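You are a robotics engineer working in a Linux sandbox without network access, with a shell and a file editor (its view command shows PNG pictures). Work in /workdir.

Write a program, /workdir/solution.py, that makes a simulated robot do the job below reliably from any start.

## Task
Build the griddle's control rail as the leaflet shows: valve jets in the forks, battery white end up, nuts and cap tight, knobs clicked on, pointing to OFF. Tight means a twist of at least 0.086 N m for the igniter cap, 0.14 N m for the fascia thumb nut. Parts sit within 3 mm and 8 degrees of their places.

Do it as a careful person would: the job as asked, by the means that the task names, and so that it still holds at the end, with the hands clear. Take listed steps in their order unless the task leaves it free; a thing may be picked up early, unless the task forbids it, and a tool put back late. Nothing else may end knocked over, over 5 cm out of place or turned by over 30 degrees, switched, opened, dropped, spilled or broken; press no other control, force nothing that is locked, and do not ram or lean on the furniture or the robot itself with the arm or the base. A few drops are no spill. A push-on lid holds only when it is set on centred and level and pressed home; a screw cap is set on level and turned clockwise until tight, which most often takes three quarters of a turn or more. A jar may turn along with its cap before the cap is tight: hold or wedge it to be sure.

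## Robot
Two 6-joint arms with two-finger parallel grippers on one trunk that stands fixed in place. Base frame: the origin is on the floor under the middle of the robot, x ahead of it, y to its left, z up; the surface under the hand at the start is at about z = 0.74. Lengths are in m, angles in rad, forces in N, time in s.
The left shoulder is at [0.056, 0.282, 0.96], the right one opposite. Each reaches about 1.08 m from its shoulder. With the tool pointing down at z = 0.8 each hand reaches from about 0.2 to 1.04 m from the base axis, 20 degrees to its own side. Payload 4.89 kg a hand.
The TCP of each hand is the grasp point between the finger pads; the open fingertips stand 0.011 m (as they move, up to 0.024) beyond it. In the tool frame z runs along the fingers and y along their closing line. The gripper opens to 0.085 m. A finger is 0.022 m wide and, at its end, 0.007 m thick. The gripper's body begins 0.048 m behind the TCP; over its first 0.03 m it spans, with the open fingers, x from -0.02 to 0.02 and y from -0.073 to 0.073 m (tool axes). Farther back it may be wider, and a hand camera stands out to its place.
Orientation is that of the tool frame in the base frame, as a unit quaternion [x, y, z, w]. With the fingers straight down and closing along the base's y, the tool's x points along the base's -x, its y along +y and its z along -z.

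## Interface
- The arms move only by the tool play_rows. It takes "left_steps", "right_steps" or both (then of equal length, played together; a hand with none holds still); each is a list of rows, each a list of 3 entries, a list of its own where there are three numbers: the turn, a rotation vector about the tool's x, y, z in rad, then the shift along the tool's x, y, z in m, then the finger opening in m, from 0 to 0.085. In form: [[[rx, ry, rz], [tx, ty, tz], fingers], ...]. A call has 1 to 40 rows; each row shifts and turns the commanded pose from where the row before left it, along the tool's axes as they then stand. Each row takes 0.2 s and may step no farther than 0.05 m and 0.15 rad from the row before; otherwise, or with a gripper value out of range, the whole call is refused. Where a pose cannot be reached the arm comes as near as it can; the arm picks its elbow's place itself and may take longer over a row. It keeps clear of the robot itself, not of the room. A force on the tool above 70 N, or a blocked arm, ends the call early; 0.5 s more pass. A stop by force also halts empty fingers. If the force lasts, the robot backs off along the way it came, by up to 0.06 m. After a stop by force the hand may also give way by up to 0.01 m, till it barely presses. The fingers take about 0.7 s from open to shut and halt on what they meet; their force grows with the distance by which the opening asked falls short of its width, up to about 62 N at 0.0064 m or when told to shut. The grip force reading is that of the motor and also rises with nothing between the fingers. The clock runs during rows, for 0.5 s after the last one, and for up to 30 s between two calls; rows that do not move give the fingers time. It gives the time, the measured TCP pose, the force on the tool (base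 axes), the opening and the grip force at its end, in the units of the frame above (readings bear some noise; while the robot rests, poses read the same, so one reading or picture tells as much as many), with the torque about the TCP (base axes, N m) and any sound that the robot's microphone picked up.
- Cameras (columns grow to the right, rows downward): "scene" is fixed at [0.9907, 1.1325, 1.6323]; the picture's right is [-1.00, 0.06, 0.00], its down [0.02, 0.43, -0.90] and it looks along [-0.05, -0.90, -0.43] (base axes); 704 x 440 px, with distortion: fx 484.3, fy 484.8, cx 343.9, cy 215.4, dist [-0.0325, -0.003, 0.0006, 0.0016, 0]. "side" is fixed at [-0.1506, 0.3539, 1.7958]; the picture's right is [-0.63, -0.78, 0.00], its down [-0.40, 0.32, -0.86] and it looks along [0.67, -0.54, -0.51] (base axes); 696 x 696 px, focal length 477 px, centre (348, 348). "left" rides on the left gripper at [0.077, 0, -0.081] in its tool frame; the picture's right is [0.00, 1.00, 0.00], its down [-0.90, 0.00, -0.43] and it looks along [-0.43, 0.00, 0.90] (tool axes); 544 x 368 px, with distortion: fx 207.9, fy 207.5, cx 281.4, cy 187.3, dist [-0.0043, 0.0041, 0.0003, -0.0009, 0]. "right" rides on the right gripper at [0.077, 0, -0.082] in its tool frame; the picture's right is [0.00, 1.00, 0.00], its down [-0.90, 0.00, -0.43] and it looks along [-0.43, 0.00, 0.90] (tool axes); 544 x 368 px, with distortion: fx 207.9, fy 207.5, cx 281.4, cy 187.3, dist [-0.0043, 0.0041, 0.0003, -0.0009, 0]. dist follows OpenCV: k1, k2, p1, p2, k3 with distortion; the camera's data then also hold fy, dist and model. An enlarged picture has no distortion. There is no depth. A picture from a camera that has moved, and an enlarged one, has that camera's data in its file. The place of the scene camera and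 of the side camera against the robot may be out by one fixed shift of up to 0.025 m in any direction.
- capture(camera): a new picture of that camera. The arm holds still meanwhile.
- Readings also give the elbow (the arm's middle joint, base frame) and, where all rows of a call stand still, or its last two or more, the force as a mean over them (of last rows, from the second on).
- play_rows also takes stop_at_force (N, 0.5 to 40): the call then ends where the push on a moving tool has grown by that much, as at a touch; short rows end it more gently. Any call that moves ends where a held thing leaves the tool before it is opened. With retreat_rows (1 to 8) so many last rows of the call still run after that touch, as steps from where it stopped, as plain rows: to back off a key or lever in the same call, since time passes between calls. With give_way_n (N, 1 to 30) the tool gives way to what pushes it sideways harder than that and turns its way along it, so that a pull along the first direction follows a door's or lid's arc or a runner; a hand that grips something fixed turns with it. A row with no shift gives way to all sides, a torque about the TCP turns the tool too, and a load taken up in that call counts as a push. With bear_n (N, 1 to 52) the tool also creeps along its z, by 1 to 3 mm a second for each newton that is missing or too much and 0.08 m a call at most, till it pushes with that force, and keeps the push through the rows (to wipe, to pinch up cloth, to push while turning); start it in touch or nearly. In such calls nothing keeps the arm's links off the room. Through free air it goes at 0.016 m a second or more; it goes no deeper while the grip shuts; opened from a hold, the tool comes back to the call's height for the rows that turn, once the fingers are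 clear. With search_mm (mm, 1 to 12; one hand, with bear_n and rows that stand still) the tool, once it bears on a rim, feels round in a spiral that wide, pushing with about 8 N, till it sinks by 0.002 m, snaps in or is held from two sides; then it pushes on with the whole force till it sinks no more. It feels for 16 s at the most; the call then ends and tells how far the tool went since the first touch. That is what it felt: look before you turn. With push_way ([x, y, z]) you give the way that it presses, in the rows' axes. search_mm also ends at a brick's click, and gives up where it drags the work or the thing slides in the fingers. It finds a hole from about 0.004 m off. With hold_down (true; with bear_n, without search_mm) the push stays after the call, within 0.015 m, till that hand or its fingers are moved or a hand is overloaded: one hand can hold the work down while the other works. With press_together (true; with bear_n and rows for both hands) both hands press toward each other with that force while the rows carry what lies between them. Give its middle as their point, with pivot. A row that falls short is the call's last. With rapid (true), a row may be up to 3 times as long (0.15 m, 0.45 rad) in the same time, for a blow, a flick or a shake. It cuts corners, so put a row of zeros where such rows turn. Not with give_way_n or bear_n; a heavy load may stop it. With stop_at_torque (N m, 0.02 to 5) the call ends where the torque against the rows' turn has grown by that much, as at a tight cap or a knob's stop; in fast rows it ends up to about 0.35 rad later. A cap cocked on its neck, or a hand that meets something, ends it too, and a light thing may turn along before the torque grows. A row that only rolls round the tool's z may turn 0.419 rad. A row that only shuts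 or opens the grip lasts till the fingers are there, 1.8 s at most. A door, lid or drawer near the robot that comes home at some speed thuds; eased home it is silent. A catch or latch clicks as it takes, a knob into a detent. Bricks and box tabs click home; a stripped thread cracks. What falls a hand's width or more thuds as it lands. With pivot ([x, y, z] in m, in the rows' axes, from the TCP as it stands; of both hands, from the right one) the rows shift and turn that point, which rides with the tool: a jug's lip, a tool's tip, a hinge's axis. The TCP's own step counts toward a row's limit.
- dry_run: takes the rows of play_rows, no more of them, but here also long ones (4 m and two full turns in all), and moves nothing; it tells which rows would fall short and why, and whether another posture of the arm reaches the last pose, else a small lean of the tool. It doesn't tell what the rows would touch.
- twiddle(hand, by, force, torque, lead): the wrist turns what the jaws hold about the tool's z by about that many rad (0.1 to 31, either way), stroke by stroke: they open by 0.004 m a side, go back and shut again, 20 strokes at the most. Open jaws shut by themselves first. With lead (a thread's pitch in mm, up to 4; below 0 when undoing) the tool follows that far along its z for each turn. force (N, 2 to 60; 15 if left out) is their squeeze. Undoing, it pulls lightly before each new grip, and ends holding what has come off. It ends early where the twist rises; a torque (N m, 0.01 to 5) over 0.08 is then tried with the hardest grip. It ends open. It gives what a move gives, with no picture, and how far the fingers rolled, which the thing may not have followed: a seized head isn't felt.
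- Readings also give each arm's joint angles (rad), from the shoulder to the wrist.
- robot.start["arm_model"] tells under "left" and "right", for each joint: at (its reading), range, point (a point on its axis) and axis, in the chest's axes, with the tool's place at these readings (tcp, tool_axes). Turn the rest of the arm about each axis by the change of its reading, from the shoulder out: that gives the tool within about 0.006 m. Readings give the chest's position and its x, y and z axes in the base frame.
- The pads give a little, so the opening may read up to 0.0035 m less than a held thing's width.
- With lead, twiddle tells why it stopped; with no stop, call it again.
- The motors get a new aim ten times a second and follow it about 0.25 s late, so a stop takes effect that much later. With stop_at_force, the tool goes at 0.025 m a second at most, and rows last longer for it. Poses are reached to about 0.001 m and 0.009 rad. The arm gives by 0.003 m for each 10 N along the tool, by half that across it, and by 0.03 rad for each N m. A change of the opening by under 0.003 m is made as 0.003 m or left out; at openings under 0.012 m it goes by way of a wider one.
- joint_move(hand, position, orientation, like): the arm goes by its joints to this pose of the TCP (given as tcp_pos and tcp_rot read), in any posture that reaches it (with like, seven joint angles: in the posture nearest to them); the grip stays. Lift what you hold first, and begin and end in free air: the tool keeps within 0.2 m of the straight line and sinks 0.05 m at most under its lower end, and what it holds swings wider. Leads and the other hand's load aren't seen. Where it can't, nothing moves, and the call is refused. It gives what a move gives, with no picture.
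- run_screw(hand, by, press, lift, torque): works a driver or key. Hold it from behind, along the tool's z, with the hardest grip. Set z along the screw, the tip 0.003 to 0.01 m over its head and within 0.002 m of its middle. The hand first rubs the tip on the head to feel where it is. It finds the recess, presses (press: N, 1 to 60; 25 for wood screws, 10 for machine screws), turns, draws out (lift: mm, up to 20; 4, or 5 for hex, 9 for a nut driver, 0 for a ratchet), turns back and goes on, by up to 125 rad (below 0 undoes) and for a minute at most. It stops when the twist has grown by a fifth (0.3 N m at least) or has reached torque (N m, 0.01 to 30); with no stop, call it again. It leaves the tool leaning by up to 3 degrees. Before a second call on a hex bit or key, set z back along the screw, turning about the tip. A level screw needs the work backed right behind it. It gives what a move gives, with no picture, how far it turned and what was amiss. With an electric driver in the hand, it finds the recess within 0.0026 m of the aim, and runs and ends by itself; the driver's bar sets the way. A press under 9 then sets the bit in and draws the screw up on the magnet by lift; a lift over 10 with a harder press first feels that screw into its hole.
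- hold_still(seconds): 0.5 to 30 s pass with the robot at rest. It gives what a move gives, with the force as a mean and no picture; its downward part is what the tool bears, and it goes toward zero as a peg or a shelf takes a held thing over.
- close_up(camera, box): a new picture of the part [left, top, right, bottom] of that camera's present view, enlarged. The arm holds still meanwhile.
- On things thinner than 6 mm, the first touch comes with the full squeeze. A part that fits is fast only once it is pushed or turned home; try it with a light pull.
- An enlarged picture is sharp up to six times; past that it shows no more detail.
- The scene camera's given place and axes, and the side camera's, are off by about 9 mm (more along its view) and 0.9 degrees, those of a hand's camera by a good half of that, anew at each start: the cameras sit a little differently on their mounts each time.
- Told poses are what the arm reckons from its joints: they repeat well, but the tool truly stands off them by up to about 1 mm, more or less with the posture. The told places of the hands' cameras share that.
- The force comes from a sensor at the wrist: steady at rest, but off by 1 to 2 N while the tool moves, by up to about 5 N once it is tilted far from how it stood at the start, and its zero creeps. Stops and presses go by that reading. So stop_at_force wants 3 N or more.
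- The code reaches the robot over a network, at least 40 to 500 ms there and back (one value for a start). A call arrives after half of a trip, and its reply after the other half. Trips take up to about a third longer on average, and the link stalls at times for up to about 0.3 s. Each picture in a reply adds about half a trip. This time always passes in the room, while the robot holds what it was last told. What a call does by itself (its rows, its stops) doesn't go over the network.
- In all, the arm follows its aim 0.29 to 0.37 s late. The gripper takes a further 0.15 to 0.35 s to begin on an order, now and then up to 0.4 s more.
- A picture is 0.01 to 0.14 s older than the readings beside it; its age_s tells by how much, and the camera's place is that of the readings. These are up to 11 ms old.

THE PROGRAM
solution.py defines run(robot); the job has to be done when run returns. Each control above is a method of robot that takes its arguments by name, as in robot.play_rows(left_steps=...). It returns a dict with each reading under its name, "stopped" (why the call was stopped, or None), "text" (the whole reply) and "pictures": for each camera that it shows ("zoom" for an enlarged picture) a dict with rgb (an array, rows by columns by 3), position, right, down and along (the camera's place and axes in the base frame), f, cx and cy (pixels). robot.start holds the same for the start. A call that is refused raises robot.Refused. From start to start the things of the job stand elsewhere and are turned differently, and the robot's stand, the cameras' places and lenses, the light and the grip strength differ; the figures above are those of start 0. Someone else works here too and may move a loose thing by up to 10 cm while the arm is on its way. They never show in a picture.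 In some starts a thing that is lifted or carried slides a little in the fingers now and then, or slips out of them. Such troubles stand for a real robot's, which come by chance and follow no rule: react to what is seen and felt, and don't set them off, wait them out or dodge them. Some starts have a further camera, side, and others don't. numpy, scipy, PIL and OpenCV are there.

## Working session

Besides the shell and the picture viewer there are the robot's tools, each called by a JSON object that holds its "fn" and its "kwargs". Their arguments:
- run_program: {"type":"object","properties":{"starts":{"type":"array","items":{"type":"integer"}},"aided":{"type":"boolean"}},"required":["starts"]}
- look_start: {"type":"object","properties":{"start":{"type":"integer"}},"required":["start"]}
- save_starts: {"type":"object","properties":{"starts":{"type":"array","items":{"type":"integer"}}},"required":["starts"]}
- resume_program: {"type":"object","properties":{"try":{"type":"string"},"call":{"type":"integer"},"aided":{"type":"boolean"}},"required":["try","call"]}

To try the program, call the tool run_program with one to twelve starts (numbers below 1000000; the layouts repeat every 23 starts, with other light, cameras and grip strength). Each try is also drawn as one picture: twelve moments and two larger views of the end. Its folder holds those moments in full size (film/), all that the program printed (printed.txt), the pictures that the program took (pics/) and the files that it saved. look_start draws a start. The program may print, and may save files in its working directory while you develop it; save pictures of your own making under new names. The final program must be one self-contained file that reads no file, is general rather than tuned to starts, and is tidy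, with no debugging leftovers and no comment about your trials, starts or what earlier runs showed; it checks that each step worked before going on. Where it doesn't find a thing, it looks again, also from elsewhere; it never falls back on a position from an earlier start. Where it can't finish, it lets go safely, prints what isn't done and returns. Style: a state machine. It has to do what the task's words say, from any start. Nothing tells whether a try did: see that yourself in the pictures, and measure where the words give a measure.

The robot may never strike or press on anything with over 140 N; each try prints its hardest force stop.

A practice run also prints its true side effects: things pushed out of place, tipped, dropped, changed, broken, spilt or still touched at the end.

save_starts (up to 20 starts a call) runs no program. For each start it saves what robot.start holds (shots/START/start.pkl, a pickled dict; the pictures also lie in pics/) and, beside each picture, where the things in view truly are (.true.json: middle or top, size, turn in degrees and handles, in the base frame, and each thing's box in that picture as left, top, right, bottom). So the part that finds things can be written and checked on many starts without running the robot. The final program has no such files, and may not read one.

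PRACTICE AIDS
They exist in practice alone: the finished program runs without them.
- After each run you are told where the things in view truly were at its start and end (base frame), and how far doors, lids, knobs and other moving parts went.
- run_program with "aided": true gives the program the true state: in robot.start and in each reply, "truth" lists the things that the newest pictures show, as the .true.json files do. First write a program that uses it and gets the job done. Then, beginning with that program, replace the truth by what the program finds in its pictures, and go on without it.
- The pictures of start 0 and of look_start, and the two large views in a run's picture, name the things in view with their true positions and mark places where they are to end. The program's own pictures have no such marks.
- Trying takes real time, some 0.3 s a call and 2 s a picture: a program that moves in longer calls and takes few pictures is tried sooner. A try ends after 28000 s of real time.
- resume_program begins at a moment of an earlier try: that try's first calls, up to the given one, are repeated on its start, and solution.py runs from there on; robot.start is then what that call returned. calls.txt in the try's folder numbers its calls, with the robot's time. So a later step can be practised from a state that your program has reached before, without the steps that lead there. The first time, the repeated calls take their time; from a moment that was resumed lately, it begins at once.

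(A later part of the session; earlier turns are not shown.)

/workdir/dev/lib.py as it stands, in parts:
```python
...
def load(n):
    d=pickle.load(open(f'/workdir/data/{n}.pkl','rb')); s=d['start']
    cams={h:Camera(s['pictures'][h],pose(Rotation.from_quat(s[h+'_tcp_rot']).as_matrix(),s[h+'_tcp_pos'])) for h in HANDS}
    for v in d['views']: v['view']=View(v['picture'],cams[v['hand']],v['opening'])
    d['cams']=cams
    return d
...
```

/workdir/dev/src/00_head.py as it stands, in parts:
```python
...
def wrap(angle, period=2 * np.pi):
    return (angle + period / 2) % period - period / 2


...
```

View /tmp/m.png

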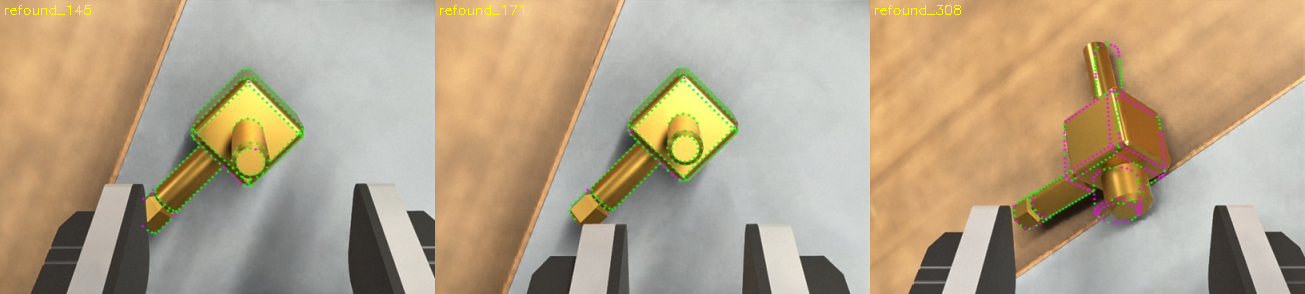

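```bash
cd /workdir/dev && cat > _u.py <<'E'
from lib import *
import glob
rows=[]
for path in sorted(glob.glob('/workdir/runs/02[0234]_*/hold_*.pk'),key=lambda p:(p.split('/')[3],int(p.split('_')[-1][:-3]))):
    d=pickle.load(open(path,'rb'))
    if d['kind']!='knob': continue
    R=d['frame'][:3,:3]
    if abs(R[2,2])<0.98: continue
    y=R[1]  # closing direction in knob frame
    az=np.degrees(wrap(np.arctan2(y[1],y[0])-np.pi/2,np.pi))
    rows.append((round(az,1),round(d['opening']*1000,1),round(1000*d['frame'][2,3],1),path.split('/')[3][4:]))
import collections
c=collections.Counter((round(a),w) for a,w,_,_ in rows)
print(sorted(c.items()))
E
python3 _u.py; cd ..; grep -h -A1 "pressed" runs/02[0234]_*/log.txt | grep -o "w 0.02[0-9]*" | sort | uniq -c; grep -h "after" runs/02[34]_*/log.txt | awk '{print}' | grep -v "hold" | python3 -c "
import sys,re
import numpy as np
v=[list(map(float,re.findall(r'-?\d+\.?\d*',l.split('after')[1]))) for l in sys.stdin]
v=np.array([x for x in v if len(x)==7]); print(np.sort(np.abs(v[:,3]))[-15:])"
```

```text
[((-22, 23.6), 1), ((-22, 24.0), 1), ((-21, 23.9), 1), ((-21, 24.0), 3), ((-21, 24.1), 2), ((-20, 23.5), 2), ((-20, 23.6), 2), ((-20, 23.8), 1), ((-20, 23.9), 9), ((-20, 24.0), 23), ((-20, 24.1), 19), ((-20, 24.2), 7), ((-9, 23.6), 1), ((-8, 23.6), 3), ((-7, 23.6), 6), ((-6, 23.6), 5), ((-5, 23.6), 1), ((-5, 23.9), 1), ((-1, 23.9), 2), ((-1, 24.0), 1), ((0, 23.6), 3), ((0, 23.7), 2), ((0, 23.9), 29), ((0, 24.0), 22), ((0, 24.1), 7), ((0, 24.2), 4), ((2, 24.1), 1), ((19, 24.0), 1), ((19, 24.1), 1), ((20, 23.6), 1), ((20, 23.9), 1), ((20, 24.0), 7), ((20, 24.1), 2), ((21, 23.6), 1)]
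      1 w 0.0235
     12 w 0.0236
      1 w 0.0237
      1 w 0.0238
     16 w 0.0239
     37 w 0.024
     22 w 0.0241
      8 w 0.0242
[0.79 0.9  0.9  0.97 0.98 1.04 1.15 1.36 1.43 1.47 1.65 1.73 2.04 8.19
 8.7 ]
```

```bash
cd /workdir && wc -l dev/src/* && cat dev/src/00_head* dev/src/20_shapes* dev/src/25_parts*
```

```text
    97 dev/src/00_head.py
   104 dev/src/10_kin.py
    37 dev/src/15_materials.py
   180 dev/src/20_shapes.py
   152 dev/src/25_parts.py
   101 dev/src/30_camera.py
   143 dev/src/40_fit.py
   142 dev/src/45_rail.py
    82 dev/src/48_bench.py
   324 dev/src/50_search.py
   139 dev/src/55_grips.py
   154 dev/src/60_arm.py
   170 dev/src/65_crew.py
   183 dev/src/70_plan.py
   137 dev/src/75_handle.py
   140 dev/src/77_haul.py
   196 dev/src/80_assemble.py
   140 dev/src/90_job.py
  2621 total
"""Builds the griddle's control rail in the order of its leaflet.

Lengths are in metres, except in the shape tables, which are in millimetres.
A pose is a 4 x 4 matrix in the robot's base frame.
"""
import functools
import itertools
from dataclasses import dataclass, field

import cv2
import numpy as np
from scipy import ndimage
from scipy.spatial import ConvexHull, cKDTree
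from scipy.spatial.transform import Rotation

HANDS = ("left", "right")
MM = 0.001
X, Y, Z = np.eye(3)


class Setback(Exception):
    """A step did not work; the state machine looks again and retries it."""


# --------------------------------------------------------------------------
# Rigid geometry
# --------------------------------------------------------------------------

def unit(vector):
    return vector / max(np.linalg.norm(vector), 1e-12)


def turn(axis, angle=1.0):
    return cv2.Rodrigues(np.asarray(axis, float) * angle)[0]


def pose(rotation=None, position=(0, 0, 0)):
    result = np.eye(4)
    if rotation is not None:
        result[:3, :3] = rotation
    result[:3, 3] = position
    return result


def inverse(frame):
    return pose(frame[:3, :3].T, -frame[:3, :3].T @ frame[:3, 3])


def carry(frame, points):
    return np.asarray(points) @ frame[:3, :3].T + frame[:3, 3]


def shifted(frame, offset):
    return pose(frame[:3, :3], frame[:3, 3] + offset)


def turn_between(start, end):
    """The rotation vector, in the axes of start, that leads to end."""
    return Rotation.from_matrix(start[:3, :3].T @ end[:3, :3]).as_rotvec()


def angle_between(a, b):
    return float(np.arccos(np.clip(unit(a) @ unit(b), -1, 1)))


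def angle_about(axis, a, b):
    a, b = a - axis * (a @ axis), b - axis * (b @ axis)
    return float(np.arctan2(axis @ np.cross(a, b), a @ b))


def swing(a, b):
    """The least rotation that takes the direction a to b."""
    axis = np.cross(a, b)
    if np.linalg.norm(axis) < 1e-9:
        axis = np.cross(a, X if abs(a[0]) < 0.9 else Y)
    return turn(unit(axis), angle_between(a, b))


def wrap(angle, period=2 * np.pi):
    return (angle + period / 2) % period - period / 2


def blend(start, end, share):
    return pose(start[:3, :3] @ turn(turn_between(start, end), share),
                start[:3, 3] + share * (end[:3, 3] - start[:3, 3]))


def flattened(frame, level):
    return pose(turn(Z, angle_about(Z, X, frame[:3, 0])), (frame[0, 3], frame[1, 3], level))


def gap(a, b):
    return float(np.linalg.norm(a[:3, 3] - b[:3, 3]))


TOOL_DOWN = turn(Y, np.pi)


# --------------------------------------------------------------------------
# Shapes: unions of convex solids, with points along their edges and on their faces
# --------------------------------------------------------------------------

def sphere_points(count):
    index = np.arange(count) + 0.5
    height, angle = 1 - 2 * index / count, np.pi * (1 + 5 ** 0.5) * index
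    radius = np.sqrt(1 - height ** 2)
    return np.column_stack([radius * np.cos(angle), radius * np.sin(angle), height])


def ball(centre, radius):
    return centre + radius * sphere_points(60)


def circle_points(count):
    angle = 2 * np.pi * (np.arange(count) + 0.5) / count
    return np.column_stack([np.cos(angle), np.sin(angle), np.zeros(count)])


def along_line(a, b, spacing):
    count = max(1, int(round(np.linalg.norm(b - a) / spacing)))
    return a + np.outer((np.arange(count) + 0.5) / count, b - a)


@dataclass
class Solid:
    corners: np.ndarray
    material: str
    outlined: bool = True


@dataclass
class Mark:
    """Lines on a surface: the rim of a bore or the border of a colour."""
    points: np.ndarray
    tangents: np.ndarray
    normals: np.ndarray


def lathe(material, *profile, at=(0, 0, 0), axis=Z, sides=24, outlined=True):
    """A round solid from (height, radius) pairs."""
    corners = np.vstack([radius * circle_points(sides) + height * Z for height, radius in profile])
    return Solid((corners @ swing(Z, axis).T + at) * MM, material, outlined)


def block(material, x, y, z, bevel=0.0, outlined=True):
    """A box from its three (low, high) spans."""
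    middle, half = np.mean([x, y, z], axis=1), np.ptp([x, y, z], axis=1) / 2
    signs = np.array(list(itertools.product((-1, 1), repeat=3)))
    halves = [half - bevel * (1 - axis) for axis in np.eye(3)] if bevel else [half]
    return Solid(np.vstack([middle + signs * h for h in halves]) * MM, material, outlined)


def rim(radius, at, facing=Z):
    """A circle on a level face, or, where facing is None, a band round an upright wall."""
    outward = circle_points(max(16, int(3 * radius)))
    normals = outward if facing is None else np.tile(facing, (len(outward), 1))
    return Mark((radius * outward + at) * MM, np.cross(Z, outward), normals)


def stroke(a, b, facing=Z, spacing=1.5):
    a, b = np.array(a, float), np.array(b, float)
    points = along_line(a, b, spacing)
    return Mark(points * MM, np.tile(unit(b - a), (len(points), 1)), np.tile(facing, (len(points), 1)))


class Shape:
    SHRINK = 0.15 * MM

    def __init__(self, *pieces, spacing=1.5, most_per_edge=1000, hollow=None):
        self.pieces = pieces
        self.solids = [p for p in pieces if isinstance(p, Solid)]
        planes, edges, faces = [], [], []
        for solid in self.solids:
            hull = ConvexHull(solid.corners)
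            planes.append(np.unique(hull.equations.round(7), axis=0))
            faces += self._face_samples(solid, hull, spacing * MM)
            if solid.outlined:
                edges += self._edge_samples(hull, spacing * MM, most_per_edge)
        edges += [np.hstack([m.points, m.tangents, m.normals, m.normals, np.ones((len(m.points), 1))])
                  for m in pieces if isinstance(m, Mark)]
        self.planes = np.vstack(planes)
        self.firsts = np.cumsum([0] + [len(p) for p in planes[:-1]])
        self.corners = np.vstack([s.corners for s in self.solids])
        self.centre = (self.corners.min(0) + self.corners.max(0)) / 2
        self.radius = np.linalg.norm(self.corners - self.centre, axis=1).max()
        edges = np.vstack(edges + [np.empty((0, 13))])
        edges = edges[~(self.contains(edges[:, :3]) | (hollow.contains(edges[:, :3]) if hollow else False))]
        self.edge_points, self.tangents, self.sides_a, self.sides_b = np.split(edges[:, :12], 4, axis=1)
        self.creased = edges[:, 12] > 0
        faces = np.vstack(faces)
        faces = faces[~self.contains(faces[:, :3] + 0.3 * MM * faces[:, 3:6])]
        self.face_points, self.face_normals, self.face_materials = faces[:, :3], faces[:, 3:6], faces[:, 6].astype(int)
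        self._aspects = {}

    @staticmethod
    def _edge_samples(hull, spacing, most):
        samples = []
        for face, neighbours in enumerate(hull.neighbors):
            for corner, other in enumerate(neighbours):
                side_a, side_b = hull.equations[face, :3], hull.equations[other, :3]
                if other > face and side_a @ side_b < 0.99999:
                    a, b = hull.points[np.delete(hull.simplices[face], corner)]
                    points = along_line(a, b, max(spacing, np.linalg.norm(b - a) / most))
                    rest = np.concatenate([unit(b - a), side_a, side_b, [side_a @ side_b < 0.85]])
                    if np.linalg.norm(b - a) > 0.45 * spacing:
                        samples.append(np.hstack([points, np.tile(rest, (len(points), 1))]))
        return samples

    @staticmethod
    def _face_samples(solid, hull, spacing):
        triangles = hull.points[hull.simplices]
        areas = np.linalg.norm(np.cross(triangles[:, 1] - triangles[:, 0], triangles[:, 2] - triangles[:, 0]), axis=1)
        count = int(areas.sum() / 2 / spacing ** 2) + 1
        index = np.arange(count)
        chosen = np.searchsorted(np.cumsum(areas) / areas.sum(), (index + 0.5) / count)
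        root, share = np.sqrt(index * 0.7548777 % 1), index * 0.5698403 % 1
        weights = np.column_stack([1 - root, root * (1 - share), root * share])
        points = np.einsum("nk,nkd->nd", weights, triangles[chosen])
        return [np.column_stack([points, hull.equations[chosen, :3], np.full(count, MATERIALS.index(solid.material))])]

    def depths(self, points):
        """How far each point lies outside the nearest solid, by its planes; below zero inside."""
        heights = points @ self.planes[:, :3].T + self.planes[:, 3]
        return np.maximum.reduceat(heights, self.firsts, axis=1).min(axis=1) if len(points) else np.empty(0)

    def contains(self, points):
        return self.depths(points) < -self.SHRINK

    def hides(self, points, eye):
        """Whether the line from each point to the eye passes through the shape."""
        hidden = np.zeros(len(points), bool)
        rays = eye - points
        nearest = np.clip(np.sum((self.centre - points) * rays, axis=1) / np.sum(rays ** 2, axis=1), 0, 1)
        near = np.linalg.norm(points + nearest[:, None] * rays - self.centre, axis=1) < self.radius
        if near.any():
            start = (points[near] @ self.planes[:, :3].T + self.planes[:, 3] + self.SHRINK).astype(np.float32)
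            rate = (rays[near] @ self.planes[:, :3].T).astype(np.float32)
            rate[np.abs(rate) < 1e-9] = 1e-9
            crossing = -start / rate
            enter = np.maximum.reduceat(np.where(rate < 0, crossing, 0), self.firsts, axis=1)
            leave = np.minimum.reduceat(np.where(rate > 0, crossing, 1), self.firsts, axis=1)
            hidden[near] = (np.maximum(enter, 0) < np.minimum(leave, 1)).any(axis=1)
        return hidden

    def seen_edges(self, eye):
        """The edge samples that an eye, given in the shape's frame, sees, and which of them are outline."""
        rays = eye - self.edge_points
        front_a, front_b = np.sum(rays * self.sides_a, axis=1) > 0, np.sum(rays * self.sides_b, axis=1) > 0
        outline = front_a != front_b
        index = np.flatnonzero(outline | (self.creased & front_a))
        index = index[~self.hides(self.edge_points[index], eye)]
        return index, outline[index]

    def seen_faces(self, eye, most=400):
        """Face samples that an eye sees, as dense as they would lie in its picture."""
        rays = eye - self.face_points
        facing = np.sum(rays * self.face_normals, axis=1) / np.linalg.norm(rays, axis=1)
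        index = np.flatnonzero(facing > 0.15 + 0.85 * (np.arange(len(rays)) * 0.618034 % 1))
        index = index[::len(index) // most + 1]
        return index[~self.hides(self.face_points[index], eye)]

    def aspect(self, eye):
        """A thinned-out set of the edge and face samples seen from about that direction."""
        key = tuple(np.round(unit(eye - self.centre) * 7).astype(int))
        if key not in self._aspects:
            eye = self.centre + 0.19 * unit(np.array(key, float))
            edges, outline = self.seen_edges(eye)
            edges = np.concatenate([edges, edges[outline]])
            self._aspects[key] = edges[::len(edges) // 110 + 1], self.seen_faces(eye, 90)
        return self._aspects[key]

    def surround(self, frame, margin):
        """Points that enclose the shape at a pose, with a margin."""
        return np.vstack([carry(frame, self.corners) + margin * way for way in (X, Y, Z, -X, -Y, -Z)])

    def lowest(self, frame):
        return float(carry(frame, self.corners)[:, 2].min())

# --------------------------------------------------------------------------
# The parts. Each frame has its origin under the part's middle; on the finished rail all frames are
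# parallel, with x toward the forks and y toward the gas inlet.
# --------------------------------------------------------------------------

SOCKETS = (145, 80, -80, -145)
POSTS = (195, -195)
BOARD_HEIGHT = 12 * MM
WIDE_OPEN = 85 * MM
BOARD_SPAN, NAME_PLATE = ((-150, 180), (-420, 420)), ((-149, -130), (316, 420))
FASCIA_END, FASCIA_TOP, FASCIA_UNDERSIDE, DIAL_PITCH = 215 * MM, 10.8 * MM, 9.3 * MM, 65 * MM


def rail_pieces():
    pieces = [block("black", (-16, 16), (-210, 210), (15, 39), 1.0),
              block("steel", (-16, 16), (-16, 16), (39, 51)),
              lathe("brass", (210, 11), (220, 11), at=(0, 0, 27), axis=Y, sides=6, outlined=False),
              lathe("brass", (220, 7), (236, 7), at=(0, 0, 27), axis=Y, sides=12, outlined=False)]
    for side in (-1, 1):
        pieces += [stroke((13.8 * side, -13, 51), (13.8 * side, 13, 51)),
                   stroke((-13, 13.8 * side, 51), (13, 13.8 * side, 51)),
                   block("steel", (-50, 50), (170 * side - 14.7, 170 * side + 14.7), (0, 3))]
    for y in SOCKETS:
        pieces += [lathe("brass", (39, 11.9), (51, 11.9), at=(0, y, 0)), rim(6.6, (0, y, 50)), rim(7.7, (0, y, 51)),
                   block("steel", (24.3, 31.7), (y + 5.7, y + 8.7), (39, 61.3)),
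                   block("steel", (24.3, 31.7), (y - 8.7, y - 5.7), (39, 61.3)),
                   block("steel", (16, 32), (y - 9, y + 9), (36, 39), outlined=False)]
    for y in POSTS:
        pieces += [lathe("steel", (39, 8), (75, 8), at=(0, y, 0)),
                   lathe("steel", (75, 2.8), (91.2, 2.8), (92, 2.0), at=(0, y, 0), sides=12)]
    return pieces


def fascia_pieces():
    pieces = [block("sage", (-29, 29), (-215, 215), (0, 10.8)), rim(11.4, (0, 0, 10.8))]
    for y in SOCKETS:
        pieces += [rim(5.5, (0, y, 10.8)), rim(28, (0, y, 10.8))]
    return pieces + [rim(3.5, (0, y, 10.8)) for y in POSTS]


RAIL = Shape(*rail_pieces(), spacing=2)
FASCIA = Shape(*fascia_pieces(), spacing=3, most_per_edge=28,
               hollow=Shape(block("other", (-27, 27), (-216, 216), (-1, 9)), spacing=20))
MAT = Shape(block("mat", *(np.array(BOARD_SPAN) + (2, -2)), (-0.4, 0)), spacing=12)
VALVE = Shape(lathe("brass", (0, 5.5), (0.8, 6.3), (11, 6.3)),
              block("brass", (-10.9, 10.9), (-10.9, 10.9), (11, 33), 1.8),
              lathe("brass", (33, 4), (60.3, 4), (61.3, 3), sides=16),
              lathe("brass", (11, 4.4), (32, 4.4), at=(0, 0, 17), axis=X, sides=16),
              lathe("brass", (32.6, 4.8), (40.8, 4.8), at=(0, 0, 17), axis=X, sides=16))
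BARREL = Shape(block("black", (-13, 13), (-13, 13), (0, 12)),
               lathe("black", (12, 13.5), (33.2, 13.5), (34, 12.7)),
               lathe("black", (34, 10.5), (52.2, 10.5), (52.9, 9.8)), rim(8.4, (0, 0, 52.9)))
BATTERY = Shape(lathe("green", (0, 6.95), (35, 6.95)), lathe("white", (35, 6.95), (47.9, 6.95), (48.4, 6.45)),
                lathe("steel", (48.4, 2.5), (50, 2.5), sides=12))
CAP = Shape(lathe("black", (0, 14.6), (21.8, 14.6), (22.7, 13.8)),
            lathe("red", (22.7, 11.1), (24.5, 11.1), (27.5, 8.1)), rim(11.3, (0, 0, 0), -Z))
NUT = Shape(lathe("steel", (0, 6.6), (3.8, 6.6)), lathe("steel", (3.8, 10.85), (13.5, 10.85)),
            rim(3.4, (0, 0, 13.5)), rim(3.4, (0, 0, 0), -Z))
KNOB = Shape(lathe("brown", (0, 17.9), (4.8, 17.9), (6.5, 16.1)),
             lathe("brown", (6.5, 12.1), (23.2, 12.1), (25.2, 10.1)),
             block("brown", (9, 19.2), (-4.4, 4.4), (6, 23.3), 1.3),
             block("white", (0, 11.5), (-1.6, 1.6), (25.2, 25.7)),
             block("white", (12, 18), (-1.6, 1.6), (23.3, 23.8)), rim(4.6, (0, 0, 0), -Z))
STANDS = Shape(*[lathe("beech", (0, 14.4), (12, 14.4), at=(x, y, 0), sides=16)
                 for x, y in itertools.product((-70, 30), (280, 355))],
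               lathe("beech", (0, 14.9), (14, 14.9), at=(-105, 70, 0), sides=16), spacing=3)


@dataclass(frozen=True, eq=False)
class Kind:
    name: str
    shape: Shape
    places: tuple      # the (y, z) of each one on the finished rail
    period: float      # the turn about its axis that leaves it the same, or zero if any turn does
    telltales: tuple   # the materials that give it away in a picture
    fingertips: tuple  # how far down it the fingers may reach to put it in its place
    azimuths: tuple    # and from which sides
    entry: float       # how far above its place it first meets its counterpart
    drop: float = 0.0  # how far above its place it is let go
    leans: tuple = (0,)  # how far the tool may lean against its axis
    standing: tuple = (0,)  # the tilts at which it may be let go to end up standing
    lying: float = np.pi / 2  # its tilt when it lies on its side


KINDS = {kind.name: kind for kind in (
    Kind("barrel", BARREL, ((0, 39),), np.pi / 2, ("black",), (16,), (0, np.pi / 6, np.pi / 3), 12 * MM),
    Kind("valve", VALVE, tuple((y, 40) for y in SOCKETS), 2 * np.pi, ("brass",), (14,), (0, np.pi), 11 * MM),
    Kind("fascia", FASCIA, ((0, 66),), 2 * np.pi, (), (1.6,), (np.pi / 2, -np.pi / 2), 35 * MM,
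         leans=(0, 0.2, -0.2)),
    Kind("nut", NUT, tuple((y, 77) for y in POSTS), 0.0, ("steel", "white"), (3.5,), (0,), 15 * MM),
    Kind("battery", BATTERY, ((0, 52),), 0.0, ("green", "white"), (36,), (0,), 40 * MM, 7 * MM),
    Kind("cap", CAP, ((0, 82),), 0.0, ("black", "red"), (6, 13.7), (0,), 14 * MM),
    Kind("knob", KNOB, tuple((y, 81) for y in SOCKETS), 2 * np.pi, ("brown",), (9, 13.7),
         tuple(side + turned for turned in (0, 0.35, -0.35) for side in (0, np.pi)), 21 * MM,
         standing=(0, 0.3, 0.55), lying=np.radians(111)))}


@dataclass(eq=False)
class Part:
    kind: Kind
    frame: np.ndarray
    score: float = 0.0

    @property
    def body(self):
        return self.kind.shape, self.frame

    @property
    def centre(self):
        return carry(self.frame, self.kind.shape.centre)

    @property
    def tilt(self):
        return angle_between(self.frame[:3, 2], Z)

    def distances(self, points):
        return self.kind.shape.depths(carry(inverse(self.frame), points))


def fingertip(opening):
    """How far the fingertips stand beyond the TCP."""
    return np.sqrt(0.0575 ** 2 - (opening / 2 - 0.0055) ** 2) - 0.0332


def link(width, *corners):
    """A flat link of the gripper from its (y, z) outline."""
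    return Solid(np.array([(x, y, z) for x in (-width, width) for y, z in corners]) * MM, "black", False)


@functools.cache
def _gripper(opening, fingers_only):
    pad, tip = opening / 2, fingertip(opening * MM) / MM
    knee = 55.2 + 6.9 * opening / 85, -63.5 - 23.8 * opening / 85
    pieces = [block("black", (-31, 31), (-38, 38), (-95, -65), 8, False),
              lathe("black", (-240, 40), (-95, 40), sides=12, outlined=False),
              Solid(np.array([(x, y, z) for x, z in ((56, -87), (97, -68), (108, -92), (66, -112), (35, -125))
                              for y in (-45, 45)]) * MM, "other", False)]
    for side in (-1, 1):
        outlines = [(11, (pad, tip), (pad + 7.3, tip), (pad + 8.5, tip - 38), (pad, tip - 38)),
                    (13.5, (pad + 5, tip - 20), (pad + 12, tip - 22), (pad + 31, tip - 48), (pad + 28, tip - 57),
                     (pad + 2, tip - 48)),
                    (19.5, (pad + 2, tip - 42), (pad + 12, tip - 40), (20, -80), (8, -76)),
                    (9, (pad + 21, tip - 52), (pad + 30, tip - 46), (knee[0] + 7, knee[1]), (knee[0], knee[1] - 7),
                     (30, -90))]
        pieces += [link(width, *[(side * y, z) for y, z in corners]) for width, *corners in outlines]
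    return Shape(*pieces[3 * fingers_only:], spacing=5)


def gripper_shape(opening, fingers_only=False):
    return _gripper(round(opening / MM), fingers_only)
```

```bash
cd /workdir && cat dev/src/55_grips* dev/src/65_crew*
```

```text
# --------------------------------------------------------------------------
# Grips, and the room they need
# --------------------------------------------------------------------------

PAD_HALF_WIDTH, PAD_LENGTH, PALM_DEPTH = 11 * MM, 38 * MM, 66 * MM
STANDOFF = 65 * MM
KNUCKLE = Shape(Solid(0.068 * sphere_points(40), "other", False), spacing=20)


@dataclass(frozen=True, eq=False)
class Grip:
    """The tool's pose in a part's frame, the width held, and the length over which the pads bear."""
    tool: np.ndarray
    width: float
    bearing: float

    def spun(self, angle):
        return Grip(pose(turn(Z, angle)) @ self.tool, self.width, self.bearing)


def grip_on(shape, azimuth, tilt, height, bite, aside=0.0):
    """The grip whose fingertips reach by bite past a point on the part's axis, or None if it would not hold."""
    rotation = turn(Z, azimuth) @ TOOL_DOWN @ turn(Y, tilt)
    x, y, z = ((shape.face_points - height * Z) @ rotation + [aside, 0, -bite]).T
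    between = (np.abs(x) < PAD_HALF_WIDTH + MM) & (z < MM)
    if not between.any() or z.min() < -PALM_DEPTH:
        return None
    edges = y[between].min(), y[between].max()
    on_pad = (np.abs(x) < PAD_HALF_WIDTH - 1.5 * MM) & (z < -1.5 * MM) & (z > -PAD_LENGTH)
    facing = shape.face_normals @ rotation[:, 1]
    contacts = [np.column_stack([x, z])[on_pad & (np.abs(y - edge) < 0.35 * MM) & (side * facing > 0.96)]
                for side, edge in zip((-1, 1), edges)]
    if min(map(len, contacts)) < 3 or np.linalg.norm(contacts[0].mean(axis=0) - contacts[1].mean(axis=0)) > 3 * MM:
        return None
    width = edges[1] - edges[0]
    origin = height * Z + rotation @ [-aside, np.mean(edges), bite - fingertip(width)]
    return Grip(pose(rotation, origin), width, min(np.linalg.norm(np.ptp(c, axis=0)) for c in contacts))


def spins(kind):
    """The turns about its axis under which a part stays the same."""
    return np.arange(0, 2 * np.pi - 0.01, kind.period or np.pi / 12)


@functools.cache
def fitting_grips(kind):
    """The grips from above with which a part can be put in its place."""
    grips = [grip_on(kind.shape, azimuth, lean, height * MM + PAD_HALF_WIDTH * abs(np.sin(lean)), 0)
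             for height, azimuth, lean in itertools.product(kind.fingertips, kind.azimuths, kind.leans)]
    return [grip.spun(angle) for grip in grips for angle in spins(kind)]


@functools.cache
def all_grips(kind):
    """Grips from every side, for turning a part over or bringing it nearer, and their poses as one array."""
    top = kind.shape.corners[:, 2].max()
    grips = []
    for azimuth in np.arange(0, kind.period - 0.01, np.pi / 12) if kind.period else [0.0]:
        for tilt in np.radians(np.arange(-180, 180, 15)):
            for height, bite, aside in itertools.product((0.3, 0.5, 0.7), (0.5, 3.5, 7, 12), (-5.5, 0, 5.5)):
                grip = grip_on(kind.shape, azimuth, tilt, height * top, bite * MM, aside * MM)
                if grip and grip.bearing > 4.5 * MM:
                    grips.append(grip)
    grips = fitting_grips(kind) + [grip.spun(angle) for grip in grips for angle in spins(kind)]
    return grips, np.array([grip.tool for grip in grips])


class Room:
    """The free space over the bench. The leaflet leans back from just behind the board."""

    LEAFLET_FOOT, LEAFLET_SLOPE, LEAFLET_HEIGHT = 0.205, 0.45, 0.27

    def __init__(self, bench, without=()):
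        self.bench = bench
        self.points = np.vstack([carry(frame, np.vstack([shape.face_points, shape.edge_points]))
                                 for shape, frame in bench.bodies(without)])
        self.points = self.points[np.argsort(self.points[:, 2])]

    def above_ground(self, points):
        """The least distance of points from the table, the board and the leaflet."""
        local = self.bench.local(points)
        leaflet = np.maximum.reduce([self.LEAFLET_FOOT + self.LEAFLET_SLOPE * (local[:, 2] + BOARD_HEIGHT) - local[:, 0],
                                     local[:, 2] - self.LEAFLET_HEIGHT, np.abs(local[:, 1]) - 0.32])
        return float(min(np.min(points[:, 2] - self.bench.ground(points, 3.5 * MM)), leaflet.min()))

    def off_things(self, shape, frame, enough):
        """The distance of a shape from the things on the bench, up to what is enough."""
        corners = carry(frame, shape.corners)
        near = self.points[np.searchsorted(self.points[:, 2], corners[:, 2].min() - enough):]
        near = near[(near[:, 1] > corners[:, 1].min() - enough) & (near[:, 1] < corners[:, 1].max() + enough)]
        local = carry(inverse(frame), near)
        local = local[np.all((local > shape.corners.min(axis=0) - enough) & (local < shape.corners.max(axis=0) + enough),
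                             axis=1)]
        return float(shape.depths(local).min(initial=enough))

    def spares_wrist(self, arm, tool):
        return all(self.above_ground(knuckle[None]) > KNUCKLE.radius
                   and self.off_things(KNUCKLE, pose(None, knuckle), MM) >= MM
                   for knuckle in arm.kinematics.knuckles(tool))

    def admits(self, arm, tool, width, margin):
        """Whether the gripper can come to a pose, and open and close there about something of that width."""
        shut, opened = gripper_shape(width), gripper_shape(opening_for(width, margin))
        return (not self.bench.shuns(tool)
                and self.above_ground(carry(tool, shut.corners)) > 1.2 * MM
                and self.above_ground(carry(tool, opened.corners[opened.corners[:, 2] < 0])) > 3 * MM + margin
                and arm.kinematics.reaches(tool, backed(tool, STANDOFF), shifted(tool, 0.03 * Z))
                and self.spares_wrist(arm, tool)
                and self.off_things(opened, tool, margin) >= margin and self.off_things(shut, tool, MM) >= MM)

    def takes_shut(self, arm, tool, margin):
        """Whether the gripper, shut and empty, keeps clear of the things and off the ground at a pose."""
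        shut = gripper_shape(0)
        return (arm.kinematics.reaches(tool) and self.above_ground(carry(tool, shut.corners)) > 0.5 * MM
                and self.above_ground(carry(tool, shut.corners[shut.corners[:, 2] < 0])) > margin
                and self.off_things(shut, tool, margin) >= margin and self.spares_wrist(arm, tool))

    def passes(self, arm, tool, margin):
        """Whether the hand, with what it holds, keeps clear of everything at a pose."""
        return arm.kinematics.reaches(tool) and self.spares_wrist(arm, tool) and all(
            self.above_ground(carry(frame, shape.corners)) > margin and self.off_things(shape, frame, margin) >= margin
            for shape, frame in arm.bodies(tool))

    def spots(self, radius):
        """Places on one level, no farther off than the rail, with nothing standing within the radius."""
        points = Grid(self.bench.board, (-0.2, 0.02), (-0.6, 0.52), 0.0125).points.reshape(-1, 3)
        level = self.bench.on_board(points, -radius) == self.bench.on_board(points, radius)
        points = points[level & self.bench.on_table(points, -0.055)]
        points[:, 2] = self.bench.ground(points)
        return points[cKDTree(self.points[::3, :2]).query(points[:, :2])[0] > radius]


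def opening_for(width, margin):
    return min(width + 2 * (margin + 1.5 * MM), WIDE_OPEN)


def backed(tool, distance):
    return shifted(tool, -distance * tool[:3, 2])

# --------------------------------------------------------------------------
# Both arms together: moving about and looking round
# --------------------------------------------------------------------------

TABLE_LEVEL = 0.74
HIGH_LEVEL = TABLE_LEVEL + 0.24
SURVEY_BOX = (0.2, 0.0, 0.83, 0.63)
SURVEY_STATIONS = (0.44, 0.18, -0.12, -0.37, -0.62)
SURVEY_SHIFTS = ((0, 0), (0.03, 0.11), (-0.05, -0.09))
# Distance, heading, slant and lean of the views from which a camera is measured against the rail.
GAUGING_VIEWS = ((0.26, 0, 0.1, 0), (0.16, 0, 0.5, 0), (0.16, 1.5, 0.5, 0), (0.16, -1.5, 0.5, 0),
                 (0.16, -2.4, 0.5, 0), (0.17, -0.9, 0.9, 0.5), (0.17, 0, 1.0, 0.6))


class Crew:
    """The two arms. One works while the other waits out of its way."""

    def __init__(self, robot):
        self.arms = [Arm(robot, hand) for hand in HANDS]
        self.bench = None
        self.surveys = 0

    def other(self, arm):
        return self.arms[arm is self.arms[0]]

    def nearer(self, point):
        return self.arms[int(point[1] < 0)]

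    def park(self, arm):
        place = pose(TOOL_DOWN, (0.48, 0.6 * arm.side, 1.05))
        if gap(arm.tool, place) > 0.01:
            arm.go_over(place, HIGH_LEVEL)

    def travel(self, arm, target, alone=True):
        """Moves to the target at the lowest level at which the way is clear."""
        if alone:
            self.park(self.other(arm))
        room = Room(self.bench)
        for level in np.arange(min(arm.aim[2, 3], target[2, 3]), HIGH_LEVEL + 0.1, 0.02):
            start = arm.raised(arm.aim, level)
            rows = arm.sweep(start, arm.raised(target, level))
            if all(room.passes(arm, blend(a, b, share), 0.014 if a is not start and b is not rows[-1] else 0.006)
                   for share in (0.5, 0.25, 0.75) for a, b in zip([start] + rows, rows)):
                return arm.go_over(target, level)
        raise Setback("there is no clear way for the " + arm.hand + " hand")

    def play_both(self, paths, **options):
        """Runs both hands through their poses together."""
        left, right = (arm.rows(path) for arm, path in zip(self.arms, paths))
        reply = self.arms[0].robot.play_rows(**left, **right, **options)
        for arm in self.arms:
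            arm.resync(reply)
        if reply["stopped"]:
            raise Setback("the hands were stopped: " + reply["stopped"])

    def survey(self):
        """Pictures of the whole bench from above, each time from somewhat different places."""
        dx, dy = SURVEY_SHIFTS[self.surveys % len(SURVEY_SHIFTS)]
        self.surveys += 1
        views = []
        for y in SURVEY_STATIONS:
            arm = self.arms[int(y < 0)]
            tool = arm.camera.tool_for(np.array([0.8 + dx, y + dy, TABLE_LEVEL]), 0.39, -arm.side * np.pi / 2, 0)
            tool[:3, 3] = arm.kinematics.drawn_in(tool[:3, 3], tool[:3, 2])[0]
            arm.opening = WIDE_OPEN
            self.park(self.other(arm))
            arm.go_over(tool, HIGH_LEVEL)
            views.append(arm.look(box=np.round(np.tile(arm.camera.size, 2) * SURVEY_BOX).astype(int).tolist()))
        return views

    def gauge(self, arm, board, rail, survey):
        """Measures a hand's camera against its end of the rail. Returns where that hand finds the board and that end."""
        end, views = (0, 0.16 * arm.side, 0), []
        point = carry(rail, end) + 0.048 * Z
        self.park(self.other(arm))
        for distance, heading, slant, lean in GAUGING_VIEWS:
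            tool = arm.raised(arm.camera.tool_for(point, distance, heading * arm.side, slant, lean), rail[2, 3] + 0.13)
            tool[:3, 3] = arm.kinematics.drawn_in(tool[:3, 3], tool[:3, 2])[0]
            if arm.kinematics.reaches(tool):
                arm.go_over(tool, rail[2, 3] + 0.13)
                views.append(arm.look(ball(point, 0.054)))
        board, rail = measure_camera(board, rail, views + [view for view in survey if view.camera is arm.camera])
        supports = [edge_support(RAIL, rail, [view]) for view in views]
        trace("gauge", arm.hand, rail[:3, 3], board[:3, 3], np.round(supports, 2), arm.camera.correction[:3, 3])  #dev
        if np.mean(supports) < 0.55 or min(supports) < 0.42:
            raise Setback("the rail was not seen clearly")
        return board, carry(rail, end)

    def find_bench(self, views):
        """Finds the board and the rail in a survey, and measures both cameras."""
        board = find_board(views, TABLE_LEVEL)
        for arm in self.arms:
            arm.camera.correction = np.eye(4)
            balance(arm.camera, views, board)
        board, rail = calibrate(board, board, views, (16, 12, 9, 6, 4, 3))
        trace("rough", edge_support(RAIL, rail, views))  #dev
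        if edge_support(RAIL, rail, views) < 0.4:
            board, rail = calibrate(board, find_bar(views, board), views, (16, 12, 9, 6, 4, 3))
        (board, right), (other, left) = (self.gauge(arm, board, rail, views) for arm in reversed(self.arms))
        if abs(left[2] - right[2]) > 4 * MM:
            raise Setback("the hands do not agree on the rail's height")
        rail = pose(turn(Z, angle_about(Z, Y, left - right)), (left + right) / 2)
        self.bench = Bench(flattened(blend(board, other, 0.5), rail[2, 3]), rail, views)

    def viewpoints(self, arm, point):
        """Poses from which a hand's camera has a clear view of a point, the handiest first."""
        room, to_rail = Room(self.bench), inverse(self.bench.rail)
        for lean, (heading, slant) in itertools.product((0, 0.3, 0.6), (
                (0, 0.35), (-1.3, 0.6), (1.3, 0.6), (0, 0), (-0.6, 0.6), (0.6, 0.6), (-2.3, 0.5), (2.3, 0.5))):
            tool = arm.camera.tool_for(point, 0.21, heading * arm.side, slant + 0.7 * lean, lean)
            tool = shifted(tool, max(0.0, self.bench.level + 0.115 - tool[2, 3]) * Z)
            if room.passes(arm, tool, 0.016) and not RAIL.hides(
                    carry(to_rail, point[None]), carry(to_rail @ tool, arm.camera.mount[:3, 3]))[0]:
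                yield tool

    def close_views(self, point, radius, count=2, arm=None):
        """Close views of a place from directions well apart, as they are taken."""
        arm, sights = arm or self.nearer(point), []
        arm.opening = WIDE_OPEN
        for tool in self.viewpoints(arm, point):
            sight = point - carry(tool, arm.camera.mount[:3, 3])
            if all(angle_between(sight, other) > 0.45 for other in sights):
                sights.append(sight)
                self.travel(arm, tool)
                yield arm.look(ball(point, radius))
                if len(sights) == count:
                    return

    def inspect(self, seed, least_score, arm=None):
        """Looks closely at a seed, and adds the parts that turn out to be there."""
        bench = self.bench
        charts = [Chart(view, bench, bench.bodies()) for view in self.close_views(seed.point, 0.058, arm=arm)]
        kinds, point = seed.kinds, seed.point
        while charts:
            part = identify(list(filter(bench.missing, kinds)), point, charts, bench, bench.bodies(), least_score)
            trace("inspect", point, [k.name for k in kinds], describe(part))  #dev
            if part is None:
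                return
            bench.loose.append(part)
            for chart in charts:
                chart.explain(bench.bodies())
            more = [other for other in charts[0].seeds()
                    if other.promise > 0.5 and np.linalg.norm(other.point - seed.point) < 0.035]
            if not more:
                return
            kinds, point = more[0].kinds, more[0].point

    def take_stock(self, views, thorough):
        """Drops the parts that are no longer where they were, and looks for all that are missing."""
        bench = self.bench
        charts = [Chart(view, bench, bench.bodies(without=bench.loose)) for view in views]
        bench.loose = [part for part in bench.loose if still_there(part, charts, bench)]
        if bench.missing(KINDS["fascia"]):
            bench.loose += filter(None, [find_fascia(views, bench, (0.006,) + (0.05, 0.09) * thorough, bench.bodies())])
        tried, last = [], self.arms[1].tool[:3, 3]
        while True:
            for chart in charts:
                chart.explain(bench.bodies())
            seeds = [seed for chart in charts for seed in chart.seeds()
                     if seed.promise > (0.1 if thorough else 0.22) and any(map(bench.missing, seed.kinds))
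                     and all(np.linalg.norm(seed.point - point) > 0.012 for point in tried)]
            if not seeds:
                return
            seed = max(seeds, key=lambda seed: (
                (seed.promise + (seed.promise > 0.45)) * (1 if bench.missing(seed.kinds[0]) else 0.3)
                + 0.3 * (self.nearer(seed.point) is self.nearer(last)) - np.linalg.norm(seed.point - last) / 2))
            last = seed.point
            tried.append(last)
            self.inspect(seed, FAIR_SCORE if thorough else GOOD_SCORE)
```

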